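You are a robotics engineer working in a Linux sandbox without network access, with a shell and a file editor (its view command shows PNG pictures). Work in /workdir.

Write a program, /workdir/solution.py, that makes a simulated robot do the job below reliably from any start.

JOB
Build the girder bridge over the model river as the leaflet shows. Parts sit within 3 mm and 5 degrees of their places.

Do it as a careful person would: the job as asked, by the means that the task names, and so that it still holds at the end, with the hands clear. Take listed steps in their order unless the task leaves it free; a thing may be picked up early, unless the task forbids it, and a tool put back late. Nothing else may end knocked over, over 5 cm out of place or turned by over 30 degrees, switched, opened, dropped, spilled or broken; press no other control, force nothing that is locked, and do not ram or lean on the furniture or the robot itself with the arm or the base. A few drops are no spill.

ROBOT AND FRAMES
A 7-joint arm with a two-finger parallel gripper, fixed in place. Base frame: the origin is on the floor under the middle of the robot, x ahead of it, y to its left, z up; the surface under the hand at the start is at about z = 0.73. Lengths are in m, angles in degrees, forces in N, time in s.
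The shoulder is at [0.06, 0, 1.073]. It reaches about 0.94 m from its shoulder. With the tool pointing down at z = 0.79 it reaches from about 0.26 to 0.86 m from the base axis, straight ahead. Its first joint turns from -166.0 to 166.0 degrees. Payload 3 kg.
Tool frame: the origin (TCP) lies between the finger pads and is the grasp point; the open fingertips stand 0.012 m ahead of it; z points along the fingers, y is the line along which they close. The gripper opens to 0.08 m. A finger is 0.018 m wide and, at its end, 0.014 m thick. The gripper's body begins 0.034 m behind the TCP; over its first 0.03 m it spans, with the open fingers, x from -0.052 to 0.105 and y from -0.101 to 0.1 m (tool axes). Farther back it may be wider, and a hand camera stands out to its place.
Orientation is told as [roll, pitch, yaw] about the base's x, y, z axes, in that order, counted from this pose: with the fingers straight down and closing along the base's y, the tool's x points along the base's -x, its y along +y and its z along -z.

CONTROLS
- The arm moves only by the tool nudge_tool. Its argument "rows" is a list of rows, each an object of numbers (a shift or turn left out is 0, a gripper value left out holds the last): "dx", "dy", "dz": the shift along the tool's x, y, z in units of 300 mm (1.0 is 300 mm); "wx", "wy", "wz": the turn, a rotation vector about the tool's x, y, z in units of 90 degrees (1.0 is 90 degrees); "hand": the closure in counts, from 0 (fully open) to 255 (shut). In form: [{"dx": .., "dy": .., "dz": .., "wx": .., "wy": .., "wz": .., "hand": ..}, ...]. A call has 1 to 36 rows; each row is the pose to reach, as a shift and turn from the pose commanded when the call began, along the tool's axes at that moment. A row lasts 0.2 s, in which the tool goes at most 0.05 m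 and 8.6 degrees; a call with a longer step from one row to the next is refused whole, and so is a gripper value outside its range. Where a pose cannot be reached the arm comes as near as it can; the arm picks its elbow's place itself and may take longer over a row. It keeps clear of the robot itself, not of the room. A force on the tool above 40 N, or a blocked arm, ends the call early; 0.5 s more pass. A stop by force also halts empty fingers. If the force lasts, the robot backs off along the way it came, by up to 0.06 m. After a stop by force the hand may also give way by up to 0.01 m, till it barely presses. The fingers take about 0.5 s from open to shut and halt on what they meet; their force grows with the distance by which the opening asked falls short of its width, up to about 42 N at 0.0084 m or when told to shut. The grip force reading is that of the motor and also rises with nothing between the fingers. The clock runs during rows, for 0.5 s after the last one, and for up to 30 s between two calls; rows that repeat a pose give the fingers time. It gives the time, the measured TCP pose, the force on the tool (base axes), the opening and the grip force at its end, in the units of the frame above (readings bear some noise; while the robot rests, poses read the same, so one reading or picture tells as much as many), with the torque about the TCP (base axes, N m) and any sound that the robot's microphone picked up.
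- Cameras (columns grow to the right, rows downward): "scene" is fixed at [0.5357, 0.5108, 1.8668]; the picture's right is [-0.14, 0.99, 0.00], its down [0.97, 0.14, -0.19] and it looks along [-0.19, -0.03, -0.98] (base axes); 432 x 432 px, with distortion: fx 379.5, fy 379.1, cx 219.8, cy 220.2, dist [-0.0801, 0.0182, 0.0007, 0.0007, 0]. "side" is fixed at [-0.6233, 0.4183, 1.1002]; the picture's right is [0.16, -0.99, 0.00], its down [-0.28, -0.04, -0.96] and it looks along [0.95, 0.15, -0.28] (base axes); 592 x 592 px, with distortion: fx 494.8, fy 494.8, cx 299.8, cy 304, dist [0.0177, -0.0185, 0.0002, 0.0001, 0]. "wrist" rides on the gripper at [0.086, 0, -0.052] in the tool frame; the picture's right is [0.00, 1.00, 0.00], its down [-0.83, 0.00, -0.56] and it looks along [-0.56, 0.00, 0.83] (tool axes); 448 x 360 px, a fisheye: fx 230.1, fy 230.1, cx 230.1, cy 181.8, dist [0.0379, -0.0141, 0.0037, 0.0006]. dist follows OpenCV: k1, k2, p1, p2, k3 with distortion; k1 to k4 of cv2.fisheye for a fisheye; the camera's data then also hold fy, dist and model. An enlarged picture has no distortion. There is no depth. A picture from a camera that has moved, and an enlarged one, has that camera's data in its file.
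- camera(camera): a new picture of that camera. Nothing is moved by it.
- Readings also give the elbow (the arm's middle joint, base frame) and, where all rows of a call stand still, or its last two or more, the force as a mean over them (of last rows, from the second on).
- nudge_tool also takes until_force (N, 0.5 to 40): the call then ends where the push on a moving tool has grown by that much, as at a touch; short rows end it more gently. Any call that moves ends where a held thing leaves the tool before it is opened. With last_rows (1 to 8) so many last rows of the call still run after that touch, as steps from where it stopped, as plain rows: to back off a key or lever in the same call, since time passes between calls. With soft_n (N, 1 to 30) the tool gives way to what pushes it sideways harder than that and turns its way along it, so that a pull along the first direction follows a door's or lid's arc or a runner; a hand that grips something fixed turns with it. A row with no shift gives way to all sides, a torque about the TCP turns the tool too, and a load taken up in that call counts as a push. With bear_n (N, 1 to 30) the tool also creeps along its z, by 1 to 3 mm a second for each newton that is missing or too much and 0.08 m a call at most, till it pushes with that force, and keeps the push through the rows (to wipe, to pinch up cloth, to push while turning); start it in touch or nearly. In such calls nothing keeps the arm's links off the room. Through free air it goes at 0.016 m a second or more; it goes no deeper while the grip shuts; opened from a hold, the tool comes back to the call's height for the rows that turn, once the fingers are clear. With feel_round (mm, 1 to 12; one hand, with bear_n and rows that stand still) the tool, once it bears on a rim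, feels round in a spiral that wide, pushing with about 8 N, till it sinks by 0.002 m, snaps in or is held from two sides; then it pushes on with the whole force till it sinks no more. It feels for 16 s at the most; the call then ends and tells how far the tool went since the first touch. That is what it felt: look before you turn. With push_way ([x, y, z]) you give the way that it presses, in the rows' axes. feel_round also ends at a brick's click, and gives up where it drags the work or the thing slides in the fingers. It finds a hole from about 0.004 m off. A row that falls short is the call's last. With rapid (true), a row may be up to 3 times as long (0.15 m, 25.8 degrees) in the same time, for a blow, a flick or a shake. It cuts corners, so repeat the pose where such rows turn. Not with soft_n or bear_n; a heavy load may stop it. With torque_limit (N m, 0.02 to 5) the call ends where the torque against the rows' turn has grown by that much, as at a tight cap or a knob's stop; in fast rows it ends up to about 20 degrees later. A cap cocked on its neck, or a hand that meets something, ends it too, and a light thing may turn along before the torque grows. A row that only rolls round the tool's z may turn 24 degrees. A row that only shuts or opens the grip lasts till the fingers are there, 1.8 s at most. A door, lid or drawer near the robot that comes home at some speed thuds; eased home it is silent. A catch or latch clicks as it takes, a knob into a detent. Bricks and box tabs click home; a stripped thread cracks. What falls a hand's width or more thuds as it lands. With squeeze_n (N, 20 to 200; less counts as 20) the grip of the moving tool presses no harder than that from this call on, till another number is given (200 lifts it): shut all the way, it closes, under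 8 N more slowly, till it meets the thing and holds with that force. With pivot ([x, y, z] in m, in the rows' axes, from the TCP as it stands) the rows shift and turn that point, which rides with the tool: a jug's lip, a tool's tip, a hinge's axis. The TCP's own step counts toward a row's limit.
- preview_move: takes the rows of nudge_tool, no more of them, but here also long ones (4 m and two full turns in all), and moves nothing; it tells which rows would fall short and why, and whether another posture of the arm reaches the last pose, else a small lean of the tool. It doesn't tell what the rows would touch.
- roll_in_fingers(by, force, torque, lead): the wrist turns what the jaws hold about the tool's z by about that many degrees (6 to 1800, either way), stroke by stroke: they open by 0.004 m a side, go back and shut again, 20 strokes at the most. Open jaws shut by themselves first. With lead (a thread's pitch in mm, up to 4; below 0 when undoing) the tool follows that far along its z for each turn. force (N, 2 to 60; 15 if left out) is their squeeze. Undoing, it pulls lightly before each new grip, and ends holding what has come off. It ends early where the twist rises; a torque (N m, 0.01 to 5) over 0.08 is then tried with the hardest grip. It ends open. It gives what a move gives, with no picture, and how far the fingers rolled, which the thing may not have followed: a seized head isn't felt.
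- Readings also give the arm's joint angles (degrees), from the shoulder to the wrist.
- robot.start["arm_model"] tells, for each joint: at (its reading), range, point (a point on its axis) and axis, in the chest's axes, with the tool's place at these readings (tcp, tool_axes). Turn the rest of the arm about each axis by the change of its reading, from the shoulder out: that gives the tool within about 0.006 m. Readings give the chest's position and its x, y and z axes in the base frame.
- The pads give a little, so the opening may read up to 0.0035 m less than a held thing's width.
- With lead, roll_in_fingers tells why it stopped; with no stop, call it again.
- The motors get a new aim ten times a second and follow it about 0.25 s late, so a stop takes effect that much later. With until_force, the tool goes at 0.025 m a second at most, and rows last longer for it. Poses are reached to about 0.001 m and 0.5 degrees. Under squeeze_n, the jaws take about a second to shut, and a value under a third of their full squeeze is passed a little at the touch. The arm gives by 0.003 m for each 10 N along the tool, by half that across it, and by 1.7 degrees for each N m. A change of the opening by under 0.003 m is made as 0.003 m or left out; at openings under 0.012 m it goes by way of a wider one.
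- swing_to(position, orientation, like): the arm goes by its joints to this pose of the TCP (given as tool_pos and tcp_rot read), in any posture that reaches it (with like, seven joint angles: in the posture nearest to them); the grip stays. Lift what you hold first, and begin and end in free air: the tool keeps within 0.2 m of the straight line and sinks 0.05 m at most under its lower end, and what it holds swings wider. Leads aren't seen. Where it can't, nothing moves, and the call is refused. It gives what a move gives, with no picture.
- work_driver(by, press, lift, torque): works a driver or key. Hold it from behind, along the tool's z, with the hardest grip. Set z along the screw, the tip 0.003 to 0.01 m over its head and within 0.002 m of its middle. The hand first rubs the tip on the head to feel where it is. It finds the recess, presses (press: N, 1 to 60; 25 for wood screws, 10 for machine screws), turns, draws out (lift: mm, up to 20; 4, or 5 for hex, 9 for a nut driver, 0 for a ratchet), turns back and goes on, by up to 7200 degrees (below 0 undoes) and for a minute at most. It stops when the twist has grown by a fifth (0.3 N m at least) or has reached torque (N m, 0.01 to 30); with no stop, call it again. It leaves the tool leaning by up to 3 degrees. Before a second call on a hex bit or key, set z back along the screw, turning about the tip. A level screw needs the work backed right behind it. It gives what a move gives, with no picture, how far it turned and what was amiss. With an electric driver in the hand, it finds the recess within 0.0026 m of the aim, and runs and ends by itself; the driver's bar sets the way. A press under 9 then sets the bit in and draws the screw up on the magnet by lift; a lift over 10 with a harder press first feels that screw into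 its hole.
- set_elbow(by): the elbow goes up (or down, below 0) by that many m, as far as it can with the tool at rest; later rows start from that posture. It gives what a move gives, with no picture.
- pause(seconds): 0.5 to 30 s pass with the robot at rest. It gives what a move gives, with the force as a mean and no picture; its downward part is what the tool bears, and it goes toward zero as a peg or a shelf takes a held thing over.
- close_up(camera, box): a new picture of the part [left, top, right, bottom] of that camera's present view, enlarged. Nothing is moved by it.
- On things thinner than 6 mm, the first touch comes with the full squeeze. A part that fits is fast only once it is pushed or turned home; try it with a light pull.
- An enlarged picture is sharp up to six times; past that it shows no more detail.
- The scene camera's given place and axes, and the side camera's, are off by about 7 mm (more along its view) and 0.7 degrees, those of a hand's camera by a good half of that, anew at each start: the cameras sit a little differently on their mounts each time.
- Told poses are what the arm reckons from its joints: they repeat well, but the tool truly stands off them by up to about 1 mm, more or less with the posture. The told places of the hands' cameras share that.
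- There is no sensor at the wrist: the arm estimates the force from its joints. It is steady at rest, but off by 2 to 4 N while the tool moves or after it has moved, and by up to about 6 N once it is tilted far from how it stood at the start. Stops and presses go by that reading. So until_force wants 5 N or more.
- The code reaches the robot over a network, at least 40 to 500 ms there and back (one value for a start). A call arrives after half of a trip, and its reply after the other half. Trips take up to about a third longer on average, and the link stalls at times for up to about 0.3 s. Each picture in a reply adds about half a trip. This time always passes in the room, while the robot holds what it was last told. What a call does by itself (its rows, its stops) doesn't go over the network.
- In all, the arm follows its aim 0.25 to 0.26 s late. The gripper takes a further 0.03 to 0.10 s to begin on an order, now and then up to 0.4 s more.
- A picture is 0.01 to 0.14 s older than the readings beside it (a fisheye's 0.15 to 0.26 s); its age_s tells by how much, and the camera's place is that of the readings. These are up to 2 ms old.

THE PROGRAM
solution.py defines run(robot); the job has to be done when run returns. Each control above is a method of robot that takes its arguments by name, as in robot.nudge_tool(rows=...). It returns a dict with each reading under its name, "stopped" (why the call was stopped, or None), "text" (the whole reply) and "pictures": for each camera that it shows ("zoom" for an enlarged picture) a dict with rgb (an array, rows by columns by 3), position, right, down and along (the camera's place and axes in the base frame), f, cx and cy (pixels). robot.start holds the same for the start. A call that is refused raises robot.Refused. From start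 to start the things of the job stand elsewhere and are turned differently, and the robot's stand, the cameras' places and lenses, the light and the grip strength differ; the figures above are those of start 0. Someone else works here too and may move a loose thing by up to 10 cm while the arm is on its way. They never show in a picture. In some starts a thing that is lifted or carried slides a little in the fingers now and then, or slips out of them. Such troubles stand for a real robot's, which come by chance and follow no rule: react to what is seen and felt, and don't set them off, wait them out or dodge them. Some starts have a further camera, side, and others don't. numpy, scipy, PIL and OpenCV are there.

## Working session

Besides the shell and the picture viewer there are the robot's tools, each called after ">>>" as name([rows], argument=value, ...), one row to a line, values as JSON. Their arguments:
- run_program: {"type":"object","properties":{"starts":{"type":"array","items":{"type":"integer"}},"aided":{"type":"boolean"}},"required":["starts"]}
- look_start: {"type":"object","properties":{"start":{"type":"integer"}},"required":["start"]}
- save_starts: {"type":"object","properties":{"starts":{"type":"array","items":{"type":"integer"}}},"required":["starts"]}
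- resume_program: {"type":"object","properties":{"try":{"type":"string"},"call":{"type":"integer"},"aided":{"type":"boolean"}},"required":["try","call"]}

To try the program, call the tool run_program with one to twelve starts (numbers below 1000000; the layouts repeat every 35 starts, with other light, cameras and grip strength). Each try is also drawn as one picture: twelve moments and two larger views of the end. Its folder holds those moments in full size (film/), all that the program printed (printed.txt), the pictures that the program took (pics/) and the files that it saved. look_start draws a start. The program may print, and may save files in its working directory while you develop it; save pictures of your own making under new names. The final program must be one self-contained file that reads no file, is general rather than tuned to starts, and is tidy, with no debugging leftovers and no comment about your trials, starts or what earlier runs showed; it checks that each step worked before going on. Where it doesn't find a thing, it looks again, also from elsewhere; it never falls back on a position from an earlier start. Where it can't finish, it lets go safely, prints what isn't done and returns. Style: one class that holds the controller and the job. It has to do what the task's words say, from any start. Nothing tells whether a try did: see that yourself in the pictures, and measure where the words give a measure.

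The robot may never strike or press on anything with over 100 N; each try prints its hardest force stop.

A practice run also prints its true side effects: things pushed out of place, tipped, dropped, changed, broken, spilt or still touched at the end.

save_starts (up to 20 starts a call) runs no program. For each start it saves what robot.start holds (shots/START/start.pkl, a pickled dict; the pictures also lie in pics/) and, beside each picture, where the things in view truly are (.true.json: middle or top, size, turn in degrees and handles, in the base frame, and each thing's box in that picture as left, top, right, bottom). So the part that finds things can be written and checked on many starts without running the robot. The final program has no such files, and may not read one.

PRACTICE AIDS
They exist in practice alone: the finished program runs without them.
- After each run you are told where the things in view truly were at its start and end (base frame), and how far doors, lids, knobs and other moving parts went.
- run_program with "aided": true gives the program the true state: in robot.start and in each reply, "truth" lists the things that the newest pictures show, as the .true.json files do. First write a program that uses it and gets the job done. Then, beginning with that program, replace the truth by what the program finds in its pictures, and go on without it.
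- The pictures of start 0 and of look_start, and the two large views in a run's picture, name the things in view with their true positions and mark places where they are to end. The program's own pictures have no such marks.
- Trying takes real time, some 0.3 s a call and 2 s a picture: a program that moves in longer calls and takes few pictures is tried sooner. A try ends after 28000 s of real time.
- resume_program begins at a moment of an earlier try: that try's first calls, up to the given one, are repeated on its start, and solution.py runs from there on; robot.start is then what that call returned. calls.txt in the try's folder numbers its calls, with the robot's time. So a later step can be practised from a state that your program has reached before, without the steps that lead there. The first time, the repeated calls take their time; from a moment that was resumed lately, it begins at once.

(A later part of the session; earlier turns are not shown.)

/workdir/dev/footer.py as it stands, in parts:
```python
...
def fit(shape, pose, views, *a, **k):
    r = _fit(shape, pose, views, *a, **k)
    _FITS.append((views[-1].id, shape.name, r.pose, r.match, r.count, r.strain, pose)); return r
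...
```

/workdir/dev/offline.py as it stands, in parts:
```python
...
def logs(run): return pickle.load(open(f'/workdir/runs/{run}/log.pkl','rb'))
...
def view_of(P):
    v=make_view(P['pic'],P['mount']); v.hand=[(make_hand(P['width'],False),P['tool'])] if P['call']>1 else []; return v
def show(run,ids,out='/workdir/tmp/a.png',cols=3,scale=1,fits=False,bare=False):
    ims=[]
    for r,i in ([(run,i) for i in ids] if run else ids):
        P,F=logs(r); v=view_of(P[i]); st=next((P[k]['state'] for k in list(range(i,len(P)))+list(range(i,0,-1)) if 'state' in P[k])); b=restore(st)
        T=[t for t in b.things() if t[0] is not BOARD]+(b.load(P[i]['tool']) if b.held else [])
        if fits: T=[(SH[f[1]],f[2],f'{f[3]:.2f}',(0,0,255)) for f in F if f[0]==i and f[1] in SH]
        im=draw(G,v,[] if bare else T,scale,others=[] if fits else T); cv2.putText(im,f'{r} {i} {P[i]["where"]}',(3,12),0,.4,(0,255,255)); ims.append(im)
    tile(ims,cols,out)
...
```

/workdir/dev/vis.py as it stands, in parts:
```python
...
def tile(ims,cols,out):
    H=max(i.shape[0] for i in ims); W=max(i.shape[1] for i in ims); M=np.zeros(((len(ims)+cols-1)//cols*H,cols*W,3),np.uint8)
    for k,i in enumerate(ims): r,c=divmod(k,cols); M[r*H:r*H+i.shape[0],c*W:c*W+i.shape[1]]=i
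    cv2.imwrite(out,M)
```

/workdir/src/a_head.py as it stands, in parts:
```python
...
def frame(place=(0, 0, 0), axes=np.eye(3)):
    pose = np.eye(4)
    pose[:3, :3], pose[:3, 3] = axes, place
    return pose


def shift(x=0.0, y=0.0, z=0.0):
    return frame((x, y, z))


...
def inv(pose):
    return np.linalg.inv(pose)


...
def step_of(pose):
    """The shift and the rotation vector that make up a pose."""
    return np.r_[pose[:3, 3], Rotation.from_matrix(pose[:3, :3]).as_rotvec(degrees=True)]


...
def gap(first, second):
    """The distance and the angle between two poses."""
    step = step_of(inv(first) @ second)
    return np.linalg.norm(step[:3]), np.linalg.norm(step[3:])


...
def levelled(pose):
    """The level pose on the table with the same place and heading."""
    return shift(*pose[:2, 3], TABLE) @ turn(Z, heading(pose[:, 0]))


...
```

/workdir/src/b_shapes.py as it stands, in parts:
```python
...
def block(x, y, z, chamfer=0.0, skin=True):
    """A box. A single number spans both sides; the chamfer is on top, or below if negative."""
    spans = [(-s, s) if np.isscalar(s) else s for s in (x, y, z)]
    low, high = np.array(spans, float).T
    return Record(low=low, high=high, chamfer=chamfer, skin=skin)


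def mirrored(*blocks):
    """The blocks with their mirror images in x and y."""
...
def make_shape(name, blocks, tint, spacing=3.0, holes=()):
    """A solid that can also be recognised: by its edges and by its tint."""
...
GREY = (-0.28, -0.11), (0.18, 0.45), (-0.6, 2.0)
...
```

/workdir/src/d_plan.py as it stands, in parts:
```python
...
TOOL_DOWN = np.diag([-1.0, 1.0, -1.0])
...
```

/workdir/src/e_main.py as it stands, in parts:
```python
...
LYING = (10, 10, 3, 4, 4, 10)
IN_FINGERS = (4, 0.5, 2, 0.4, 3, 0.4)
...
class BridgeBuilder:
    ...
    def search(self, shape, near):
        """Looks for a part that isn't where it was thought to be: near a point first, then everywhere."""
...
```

View /workdir/tmp/a.png

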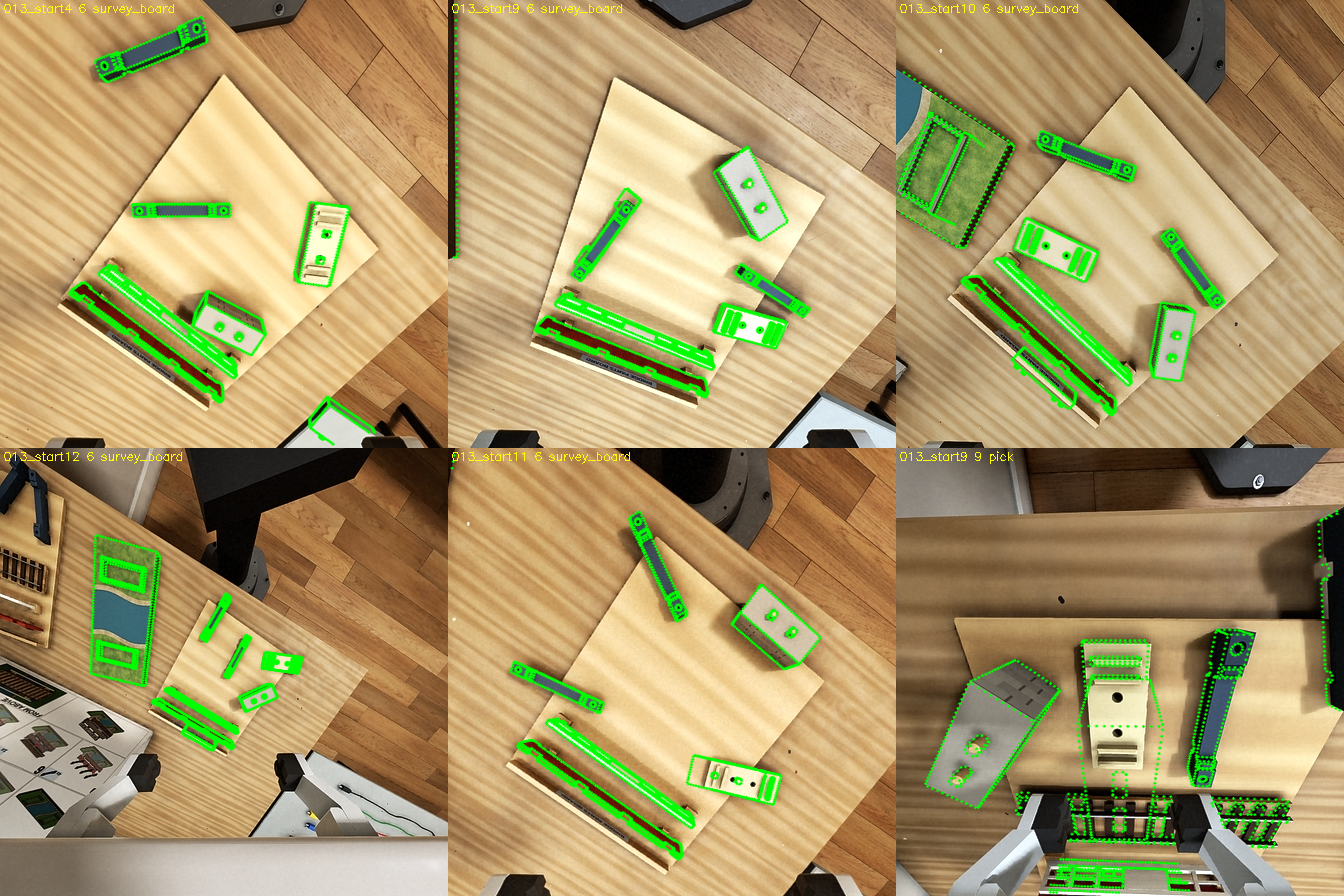

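```bash
cd /workdir && sed -n '226,238p' runs/013_start0/log.txt | cut -c9-190 | grep -v " pic "; echo; sed -n '338,379p' runs/013_start5/log.txt | cut -c9-150 | grep -v " pic "| sed 's/ q3.*//; s/ e \[[^]]*\]//'; echo; grep -m1 -B2 "fell short" runs/013_start11/log.txt | cut -c9-200;  grep -m1 -B2 "fell short" runs/013_start5/log.txt | cut -c9-200; grep -h "set_e" runs/013_start*/log.txt | head -3 | cut -c9-150
```

```text
  locate cross beam True [4.1 0.8 1.2 -3.6 -0.6 -0.3] [365.9 216.2 735.6][0.5 1.4 30.2] m=0.71 n=205
  plan 1.08 grasp [-14 0 14.9][180 10 180] open 26.0 direct
  #158 nudge 4 [] t=325.6 [354.9 208.5 818.4] [0.6, -8.6, 30.2] e [0.2 0.1 0.2 -0.2 0 -0.1] F [0 1 -1] w 26.0 q3 62 
  #159 set_e 0 ['by'] t=327.7 [354.8 208.6 818.5] [0.7, -8.6, 30.2] e [0 0 0 0 0 0] F [-1 0 -1] w 26.0 q3 30 
  locate cross beam True [0.1 -0.4 1.8 -1.1 -1.7 -0.1] [366.2 215.9 737.4][-0.7 -0.3 30.1] m=0.77 n=176
  #161 nudge 2 [] t=330.1 [354.4 208.6 818.6] [-0.4, -9.8, 30.4] e [-0.8 0.1 0 0.3 0.2 -0.3] F [0 0 -1] w 26.0 q3 23 
  #162 nudge 7 ['until'] t=333.8 [353.4 208.3 753.1] [0.2, -10.1, 29.8] e [-0.3 -0.1 0.1 0.2 0.1 0] F [0 -1 1] w 26.0 q3 12 
  #163 nudge 2 ['squee'] t=335.6 [353.5 208.3 753.3] [0.1, -10.1, 29.8] e [-0.4 -0.1 -0.1 0.3 0.1 0] F [0 -1 1] w 11.3 q3 12 
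  #164 nudge 5 [] t=337.6 [353.5 207.8 804.1] [0.1, -10.1, 29.8] e [-0.5 -0.2 -0.9 0.3 0.1 0] F [0 -1 -3] w 11.3 q3 8 
  #165 nudge 17 [] t=340.8 [345.4 227.6 878.6] [0.4, -10.1, 42.2] e [146.5 44.2 -41.1 14.6 0 83.4] F [1 0 -2] w 0.0 q3 -6 stopped in row 4: the held thing left the tool; the commande
!! go stopped in row 4: the held thing left the tool; the commanded pose is now the measured one []
== recover  6

  plan 0.30 grasp [14 0 30][180 0 0] open 20.0 direct
  #233 nudge 13 [] t=307.6 [655.4 305.6 816.9] [0.1, 0.1, 134.8] F [-2 -1 0] w 20.1
  locate railing True [0 -0.5 3.2 -0.5 -1.4 -0.1] [645.2 314.6 741.6][-0.6 -1.5 -45.2] m=0.83 n=270
  #235 nudge 2 [] t=308.8 [656.1 306.4 817.1] [0.6, 1.6, 134.8] F [-1 -2 1] w 20.1
  #236 nudge 5 ['until'] t=311.2 [655.7 305.3 772.7] [0.6, 1.6, 134.8] F [-3 -2 2] w 20.1
  #237 nudge 2 ['squee'] t=312.4 [655.7 305.3 772.7] [0.6, 1.6, 134.8] F [-3 -2 2] w 4.3
  #238 nudge 5 [] t=313.9 [655.6 306.2 822.6] [0.6, 1.6, 134.8] F [-2 -1 2] w 4.3
  #239 nudge 17 [] t=317.9 [422.5 421 892.6] [0.2, 0.3, 30.0] F [0 -3 0] w 4.3
  #240 set_e 0 ['by'] t=318.8 [422.6 421 892.6] [0.2, 0.3, 30.0] F [0 -3 0] w 4.3
  hold [-0.2 0 -0.5 -0.2 -2 0.1] m=0.81 n=171
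  base [0.7 0.7 0.7 -0.2 0.1 -0.1] z=730.8 m=0.56 n=1126
  #242 nudge 2 ['until'] t=320.6 [422.5 423.1 875.7] [-0.5, 1.9, 30.0] F [-1 -2 2] w 4.3
  hold [0 0 -0.7 -0.1 -0.2 -0.1] m=0.86 n=190
  base [0 -0.1 0.2 0 0 0] z=731.0 m=0.57 n=987
  #244 nudge 2 [] t=322.1 [422 422.6 872.4] [-0.3, 2.3, 30.0] F [-1 -3 1] w 4.3
  #245 nudge 2 ['until'] t=323.4 [422.4 423.6 865] [-0.1, 1.7, 30.0] F [-1 -3 2] w 4.3
  #246 nudge 3 [] t=324.6 [421.8 422 874] [-0.4, 3.1, 29.9] F [-1 -2 0] w 4.3
  #247 nudge 1 ['until'] t=325.4 [421.4 422.9 874.5] [-0.7, 2.4, 29.9] F [-2 -2 0] w 4.3
  hold [0 0 0 -0.2 -0.7 0] m=0.89 n=180
  base [0 0 -0.4 0 0 -0.1] z=730.6 m=0.56 n=988
  #249 nudge 2 [] t=326.9 [422 422.7 871.9] [-0.5, 2.9, 29.9] F [-2 -2 0] w 4.3
  #250 nudge 2 ['until'] t=328.3 [422.8 423.6 865.2] [-0.7, 2.3, 29.9] F [-1 -2 2] w 4.3
  #251 nudge 3 [] t=329.5 [421.7 422 872.7] [-0.6, 3.7, 29.9] F [-2 -1 0] w 4.3
  #252 nudge 1 ['until'] t=330.2 [421.6 421.5 874.1] [-0.2, 3.0, 29.9] F [-1 -1 1] w 4.3
  hold [0 0 0.1 -0.1 -0.4 0] m=0.90 n=168
  base [-0.1 -0.2 0 0 0 -0.1] z=730.6 m=0.57 n=990
  #254 nudge 2 [] t=331.7 [422.4 422.4 872.3] [-0.7, 3.3, 29.9] F [-1 -2 2] w 4.3
  #255 nudge 2 ['until'] t=333.1 [421.6 423.2 864.9] [-0.8, 2.7, 29.7] F [0 -2 5] w 4.3
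  #256 nudge 3 [] t=334.3 [422 421.8 874.4] [-0.2, 4.2, 29.7] F [-2 -2 0] w 4.3
  #257 nudge 1 ['until'] t=335.0 [421.8 422.8 873.7] [-0.6, 3.2, 29.7] F [-2 -2 0] w 4.3
  hold [0 0 -0.5 0 -0.4 0] m=0.88 n=168
  base [0.3 0 0.2 0 0 -0.1] z=730.8 m=0.56 n=976
  #259 nudge 2 [] t=336.5 [421.8 422.7 871.4] [-0.9, 3.9, 29.7] F [-2 -1 1] w 4.3
  #260 nudge 2 ['until'] t=337.8 [422.9 422.7 865.6] [-0.6, 3.1, 29.7] F [-1 -1 3] w 4.3
  #261 nudge 3 [] t=339.0 [421.1 422.1 873] [-0.3, 4.7, 30.1] F [0 -2 0] w 4.3
!! build_in the railing does not go home [np.float64(0.8), np.float64(0.76), np.float64(0.8), np.float64(0.8), np.float64(0.77), np.float64(0.

== search pier 1
  #48 nudge 18 [] t=84.3 [7.2 833.2 913.1] [-5.2, -22.2, 173.6] e [-5.9 0.9 124.3 4.9 -35.5 67.4] F [0 0 -1] w 80.0 q3 7 
!! go the arm fell short of its aim []
== search railing 11
  #285 nudge 14 [] t=381.1 [433.8 432.1 1023.9] [0.3, 22.3, 31.3] e [-1.6 0.1 3.1 0 0.4 -0.3] F [-1 -2 2] w 79.7 q3 90 
!! go the arm fell short of its aim []
  #13 set_e 0 ['by'] t=32.3 [-14.4 705.3 1050.2] [0.3, 20.9, -168.6] e [0 0 0 0 0 0] F [0 1 -1] w 80.0 q3 8 
  #18 set_e 0 ['by'] t=47.5 [578.5 279 1050.6] [-0.3, 21.2, 28.4] e [0 0 0 0 0 0] F [-1 0 0] w 80.0 q3 -31 
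  #50 set_e 0 ['by'] t=123.2 [501.8 140.8 859.8] [-0.7, 60.2, 134.3] e [0 0 0 0 0 0] F [0 0 -2] w 54.5 q3 -28 
```

```bash
cd /workdir && grep -h "  hold" runs/01[123]*/log.txt | python -c "
import sys,re
for l in sys.stdin:
    v=[float(x) for x in re.search(r'hold \[([^\]]*)',l).group(1).split()]
    if max(abs(v[0]),abs(v[2]))>2 or abs(v[4])>1.5: print(l[8:].strip())
"; grep " pic " runs/013_start5/log.txt | grep -E "#(234|241|243) " | cut -c9-40; cat > tmp/t4.py <<'EOF'
import sys; sys.path.insert(0,'dev')
from offline import *
P,F=logs('013_start5'); ids=[i for i,p in enumerate(P) if p['call'] in (234,241,243)]
show('013_start5',ids,'tmp/b.png'); show('013_start5',ids,'tmp/c.png',bare=True)
tile([cv2.imread('tmp/c.png'),cv2.imread('tmp/b.png')],1,'tmp/a.png')
EOF
python tmp/t4.py
```

```text
hold [-3 1.1 1.7 0.2 -0.7 -0.3] m=0.52 n=546
hold [-0.4 0 0.9 -0.1 3.3 0] m=0.78 n=60
hold [-0.2 0 -1.6 -0.4 -1.8 0.1] m=0.81 n=69
hold [-0.9 0 0 -0.2 -3.2 -0.5] m=0.69 n=243
hold [-1.1 0 1.7 0 3.7 -0.2] m=0.69 n=149
hold [-0.2 0 4.5 0.1 0 -0.1] m=0.77 n=287
hold [4.1 0 4.2 0.1 1.9 -0.3] m=0.50 n=190
hold [0.1 0 3.8 0.2 -4.3 -0.2] m=0.56 n=203
hold [-4.3 0 -0.1 0.1 0.2 0] m=0.60 n=238
hold [0.1 0 5.1 -0.2 0 -0.1] m=0.62 n=237
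hold [0.2 0 2.5 -0.4 0 -0.7] m=0.77 n=159
hold [-0.4 0 -0.3 0.1 -1.6 -0.2] m=0.64 n=290
hold [-0.2 0 -0.5 -0.2 -2 0.1] m=0.81 n=171
hold [0.1 0 1.7 -0.5 -1.9 0] m=0.85 n=175
hold [0 0 -2 -0.7 -2.3 -0.4] m=0.74 n=288
  #234 pic 60 creep [0.4 0.2 0.3
  #241 pic 61 creep [0.5 -0.5 -0
  #243 pic 62 creep [0.1 0 0 0 0
```

View /workdir/tmp/a.png

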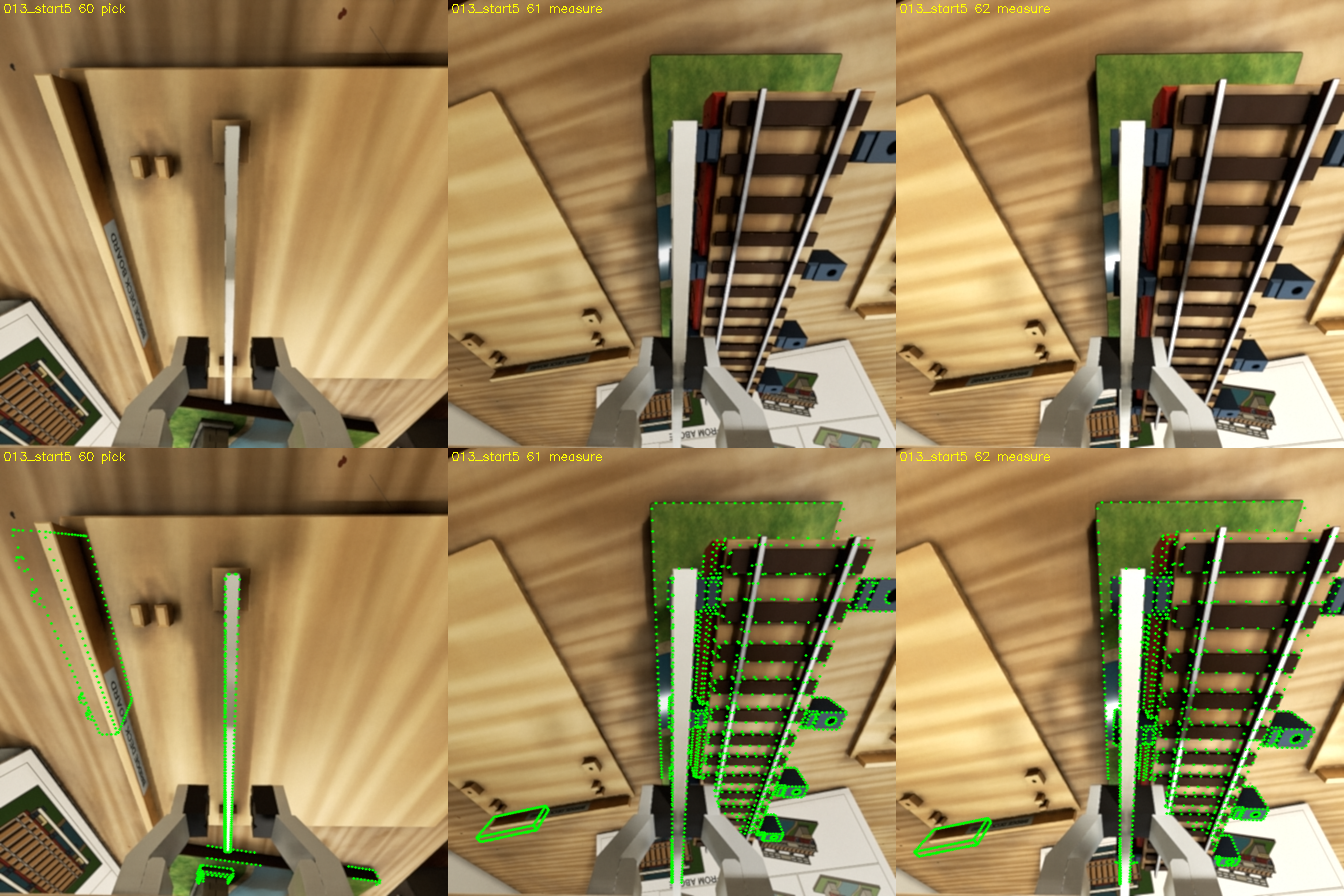

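```bash
cd /workdir && cat > tmp/t5.py <<'EOF'
import sys,re; sys.path.insert(0,'dev')
from offline import *
def rail(w,L=102):
    return make_shape('railing', mirrored(
    block((94, 98), 2, (0, 10)), block(102, 3, (10, 16)), block(L, w/2, (34, 38)), block(22, 2.5, (16, 34)),
    block((22, 98), 1.2, (24, 26.4)), *[block((x - 2, x + 2), 2, (16, 34)) for x in (48, 74, 100)]), GREY)
for run in ('012_start6','013_start5','013_start13'):
    P,F=logs(run); L=open(f'runs/{run}/log.txt').read().split('\n')
    for i,p in enumerate(P):
        st=p.get('state')
        if st and p['where']=='pick' and P[i+1].get('state',{}).get('held') and P[i+1]['state']['held'][0]=='railing':
            l=[l for l in L if f"#{p['call']+3} " in l][0]; m=re.search(r't=[\d.]+ \[([^\]]*)\] \[([^\]]*)\]',l)
            tool=frame([float(v) for v in m.group(1).split()],Rotation.from_euler('xyz',eval(m.group(2)),degrees=True).as_matrix()@TOOL_DOWN)
            r=min([q for n,q in st['loose'] if n=='railing'],key=lambda q:gap(q,tool)[0]); true=shift(z=9.3)@levelled(r)
            hold=inv(tool)@true; est=P[i+1]['state']['held'][1]; hold=shift(y=est[1,3]-hold[1,3])@hold
            v0,v1=view_of(p),view_of(P[i+1])
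            for w in (5,5.3,5.6,6):
                R=rail(w); a=fit(R,true,[v0],LYING,2); b=fit(R,P[i+1]['tool']@hold,[v1],IN_FINGERS,1.5,P[i+1]['tool'])
                print(run,i,w,step_of(inv(true)@a.pose),round(a.match,2),step_of(inv(P[i+1]['tool']@hold)@b.pose),round(b.match,2))
EOF
python tmp/t5.py
```

```text
012_start6 61 5 [ 0.    0.    2.24  0.58 -0.73  0.  ] 0.89 [-0.79 -0.11  1.57  0.65  0.32  0.11] 0.81
012_start6 61 5.3 [-0.82 -0.1  -0.45  0.32  0.89  0.01] 0.9 [-0.75 -0.26 -0.96  0.27  0.62  0.12] 0.86
012_start6 61 5.6 [-1.54 -0.26 -3.18 -0.06  2.47  0.01] 0.89 [-0.77 -0.35 -3.32 -0.03  1.03  0.13] 0.88
012_start6 61 6 [-2.43 -0.21 -6.69  0.02  4.67  0.12] 0.84 [-0.8  -0.2  -6.48  0.03  1.6   0.16] 0.82
012_start6 65 5 [-0.07  0.01  1.52 -0.22 -0.16  0.  ] 0.91 [-0.75  0.01  2.18 -0.16  0.66  0.09] 0.82
012_start6 65 5.3 [-0.91  0.17 -1.36 -0.01  1.51 -0.01] 0.89 [-0.85  0.17 -0.03 -0.01  1.14  0.11] 0.82
012_start6 65 5.6 [-1.72  0.45 -4.27  0.41  3.31 -0.03] 0.88 [-0.72  0.22 -2.47 -0.01  1.2   0.12] 0.81
012_start6 65 6 [-2.61  0.38 -7.94  0.3   5.65 -0.03] 0.85 [-0.92  0.27 -5.29 -0.01  1.98  0.16] 0.81
013_start5 60 5 [ 0.08 -0.01  2.54 -0.59 -1.57 -0.01] 0.83 [-0.45  0.21  2.42 -0.6   0.12 -0.09] 0.8
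013_start5 60 5.3 [-0.81  0.13 -0.36 -0.25 -0.11  0.  ] 0.84 [-1.03  0.27  1.4  -0.4   1.38 -0.12] 0.81
013_start5 60 5.6 [-1.62  0.19 -2.78 -0.04  1.32  0.01] 0.84 [-1.11  0.32 -0.74 -0.19  1.84 -0.14] 0.81
013_start5 60 6 [-2.79  0.31 -6.8   0.26  3.74 -0.02] 0.87 [-1.36  0.38 -3.34  0.1   2.75 -0.15] 0.81
013_start5 66 5 [ 0.03 -0.01  3.19 -0.31 -1.88 -0.01] 0.87 [-0.35 -0.14  1.21 -0.57 -0.22  0.08] 0.84
013_start5 66 5.3 [-0.61  0.14  0.84  0.   -0.66 -0.02] 0.9 [-0.5  -0.02 -1.01 -0.23  0.47  0.07] 0.83
013_start5 66 5.6 [-1.47  0.23 -1.8   0.25  0.82 -0.02] 0.91 [-0.64  0.05 -3.01  0.01  1.14  0.05] 0.82
013_start5 66 6 [-2.69  0.02 -5.92  0.04  3.15 -0.04] 0.88 [-0.4  -0.1  -7.1  -0.02  1.4   0.03] 0.81
013_start13 69 5 [-0.12  0.    3.24 -1.43 -1.39 -0.03] 0.84 [ 3.45  0.17 -0.98 -1.29 -5.7   0.45] 0.71
013_start13 69 5.3 [-0.73  0.09  1.08 -1.12 -0.34 -0.04] 0.86 [ 3.15  0.17 -2.81 -1.07 -5.25  0.46] 0.73
013_start13 69 5.6 [-1.54  0.11 -1.39 -0.93  0.98 -0.07] 0.86 [ 3.91  0.24 -2.46 -0.76 -6.22  0.46] 0.67
013_start13 69 6 [-2.6   0.1  -4.51 -0.74  2.81 -0.1 ] 0.86 [ 5.08  0.3  -3.41 -0.4  -7.62  0.47] 0.67
013_start13 73 5 [ 0.17 -0.03  1.07 -0.03 -0.28  0.  ] 0.85 [ 0.34  0.01  0.86 -0.5   0.44  0.05] 0.8
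013_start13 73 5.3 [-0.19  0.05 -0.44  0.17  0.39  0.01] 0.87 [ 0.48  0.01 -1.7  -0.25  0.31  0.09] 0.78
013_start13 73 5.6 [-1.36  0.05 -3.58  0.22  2.13  0.  ] 0.87 [ 0.35  0.11 -3.82  0.1   0.59  0.1 ] 0.79
013_start13 73 6 [-2.56 -0.52 -7.16 -0.56  4.21  0.03] 0.86 [ 0.27 -0.09 -6.81 -0.02  0.83  0.08] 0.8
```

```bash
cd /workdir && cat > dev/slides.py <<'EOF'
import sys,re,glob
for d in sorted(glob.glob(f'/workdir/runs/{sys.argv[1]}*')):
    out=[]
    for l in open(d+'/log.txt'):
        if '== complete' in l: cur=l.split('complete ')[1].strip(); k=0
        if '  hold' in l:
            v=[float(x) for x in re.search(r'hold \[([^\]]*)',l).group(1).split()]; k+=1
            if max(abs(v[0]),abs(v[2]))>2.2 or abs(v[4])>2.2: out.append(f'{cur}/{k}: x{v[0]} z{v[2]} p{v[4]} {l.split()[-2]}')
    if out: print(d.split('/')[-1],'; '.join(out))
EOF
python dev/slides.py 01[123]; cat > tmp/t4.py <<'EOF'
import sys; sys.path.insert(0,'dev')
from offline import *
import shutil
ims=[cv2.resize(cv2.imread(f),None,fx=.7,fy=.7) for f in sorted(glob.glob('runs/013_start0/film/*.png'))[1:4]]
print([i.shape for i in ims])
P,F=logs('013_start0'); print([(i,p['where'],p['call']) for i,p in enumerate(P)][9:24])
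EOF
python tmp/t4.py; sed -n '/complete pier 1/,/complete cap 2/p' runs/013_start0/log.txt | grep -E "plan|locate|hold|confirm|==|stopped|squee" | cut -c9-150
```

```text
012_start6 track 10/1: x-3.0 z1.7 p-0.7 m=0.52
013_start0 pier 1/1: x-0.4 z0.9 p3.3 m=0.78; cap 3/1: x-0.9 z0.0 p-3.2 m=0.69; cross beam 6/1: x-1.1 z1.7 p3.7 m=0.69
013_start12 cap 2/1: x-0.2 z4.5 p0.0 m=0.77
013_start13 girder 4/1: x4.1 z4.2 p1.9 m=0.50; girder 4/2: x0.1 z3.8 p-4.3 m=0.56; girder 4/3: x-4.3 z-0.1 p0.2 m=0.60; girder 4/5: x0.1 z5.1 p0.0 m=0.62; railing 11/1: x0.2 z2.5 p0.0 m=0.77
013_start9 cap 2/1: x0.0 z-2.0 p-2.3 m=0.74
[(280, 448, 3), (280, 448, 3), (280, 448, 3)]
[(9, 'survey_board', 20), (10, 'pick', 24), (11, 'measure', 30), (12, 'measure', 32), (13, 'confirm', 38), (14, 'pick', 41), (15, 'pick', 44), (16, 'set_down', 51), (17, 'pick', 58), (18, 'pick', 61), (19, 'measure', 67), (20, 'measure', 69), (21, 'measure', 71), (22, 'confirm', 78), (23, 'pick', 81)]
== complete pier 1
  plan 3.48 grasp [-14 10.9 27.5][-90 0 -150] open 69.0 stand
  locate pier True [2.2 4.9 -2.5 2.2 1.4 6.9] [571.6 104 746.1][89.2 -0.2 56.4] m=0.68 n=143
  plan 3.43 grasp [-14 10.9 27.5][-90 0 -150] open 69.0 stand
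  locate pier True [-0.3 -0.1 0 0 0.1 0] [571.4 103.9 746.3][90 0 56.5] m=0.68 n=143
  #47 nudge 2 ['squee'] t=113.8 [587 76.2 757.6] [-0.3, -30.0, 56.8] e [0.7 0.2 -0.1 0 -0.1 0] F [2 0 0] w 54.6 q3 -9 
== set_down  1
  hold [-0.4 0 0.9 -0.1 3.3 0] m=0.78 n=60
  #53 nudge 7 ['until'] t=129.8 [500 142.8 794] [-0.6, 56.9, 134.8] e [2.3 0.2 -2.9 -0.1 -0.2 -0.1] F [0 2 1] w 54.5 q3 -26 stopped in row 7: 
  plan 1.63 grasp [0 0 40.9][180 30 180] open 46.0 direct
  locate pier True [0.3 4.4 -0.2 -0.2 0.4 -0.2] [485.8 117.2 778.4][-147.1 89.6 -101.8] m=0.77 n=68
  plan 1.48 grasp [0 0 40.9][180 30 180] open 46.0 direct
  locate pier True [0.4 0.1 0.1 0.1 -0.1 0.4] [485.7 117.6 778][71.2 89.6 116.4] m=0.80 n=91
  #64 nudge 2 ['squee'] t=149.7 [515.6 146.8 777.7] [-0.6, 59.8, 44.8] e [0.2 -0.8 0.3 0.2 0 0.1] F [-2 0 1] w 32.0 q3 -21 
  hold [-0.2 0 -1.6 -0.4 -1.8 0.1] m=0.81 n=69
  hold [-0.2 0 0.7 -0.2 0.7 -0.1] m=0.80 n=85
  hold [0 0 0 0 0 -0.1] m=0.79 n=85
  #73 nudge 2 ['until'] t=167.6 [425.9 496.1 787.9] [-1.1, -29.3, 127.1] e [0.2 0.9 0.1 0 0 0.1] F [-1 1 -2] w 32.0 q3 24 stopped in row 2: th
  confirm pier None [-0.9 -0.8 1.2 -0.2 0 -0.2] [427 495.3 747.5][-0.3 -0.1 126.9] m=0.65 n=163
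== complete cap 2
```

```bash
cd /workdir && grep -A14 -m1 "#48 nudge" runs/013_start11/log.txt | cut -c9-170 | grep nudge; grep -A4 -m1 "#285 nudge" runs/013_start5/log.txt | cut -c9-170 | grep nudge; cat > tmp/t4.py <<'EOF'
import sys; sys.path.insert(0,'dev')
from offline import *
P,F=logs('013_start5'); a=P[60]['pic']['rgb'][120:210,100:270,::-1]
P,F=logs('013_start5'); b=P[61]['pic']['rgb'][285:400,0:170,::-1]
tile([cv2.resize(x,None,fx=3.5,fy=3.5,interpolation=cv2.INTER_CUBIC) for x in (a,b)],2,'tmp/a.png')
EOF
python tmp/t4.py
```

```text
  #48 nudge 18 [] t=84.3 [7.2 833.2 913.1] [-5.2, -22.2, 173.6] e [-5.9 0.9 124.3 4.9 -35.5 67.4] F [0 0 -1] w 80.0 q3 7 
  #49 nudge 2 [] t=85.3 [7.1 833.4 913.1] [-5.2, -22.3, 173.6] e [-5.7 0.7 124.4 4.9 -35.6 67.5] F [0 0 -1] w 80.0 q3 7 
  #50 nudge 1 [] t=86.1 [7.2 833.4 913] [-5.2, -22.3, 173.6] e [-5.7 0.7 124.5 4.9 -35.6 67.5] F [0 0 -1] w 80.0 q3 7 
  #51 nudge 13 [] t=87.2 [6.4 831.5 915.5] [-5.3, -21.8, 174.7] e [-41.5 -49.6 227.6 7.4 -72.2 128.3] F [-1 0 0] w 80.0 q3 9 
  #52 nudge 2 [] t=88.2 [6.5 831.3 915.4] [-5.3, -21.8, 174.6] e [-41.7 -49.6 227.5 7.4 -72.2 128.4] F [0 0 0] w 80.0 q3 9 
  #53 nudge 1 [] t=89.1 [6.5 831.3 915.3] [-5.2, -21.8, 174.6] e [-41.7 -49.7 227.6 7.3 -72.3 128.3] F [-1 0 0] w 80.0 q3 9 
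  #54 nudge 13 [] t=90.2 [5.6 826.5 920.7] [-4.8, -19.3, 177.4] e [-52.9 -135.8 301.5 -6.3 73.9 -123.8] F [-1 0 1] w 80.0 q3 10 
  #285 nudge 14 [] t=381.1 [433.8 432.1 1023.9] [0.3, 22.3, 31.3] e [-1.6 0.1 3.1 0 0.4 -0.3] F [-1 -2 2] w 79.7 q3 90 
  #286 nudge 2 [] t=382.1 [433.9 432 1023.9] [0.3, 22.3, 31.3] e [-1.6 0 3.1 0 0.4 -0.3] F [-1 -3 2] w 79.7 q3 90 
  #287 nudge 1 [] t=382.8 [434 432 1023.9] [0.3, 22.3, 31.3] e [-1.7 -0.1 3.1 0 0.4 -0.3] F [-1 -3 2] w 79.7 q3 90 
```

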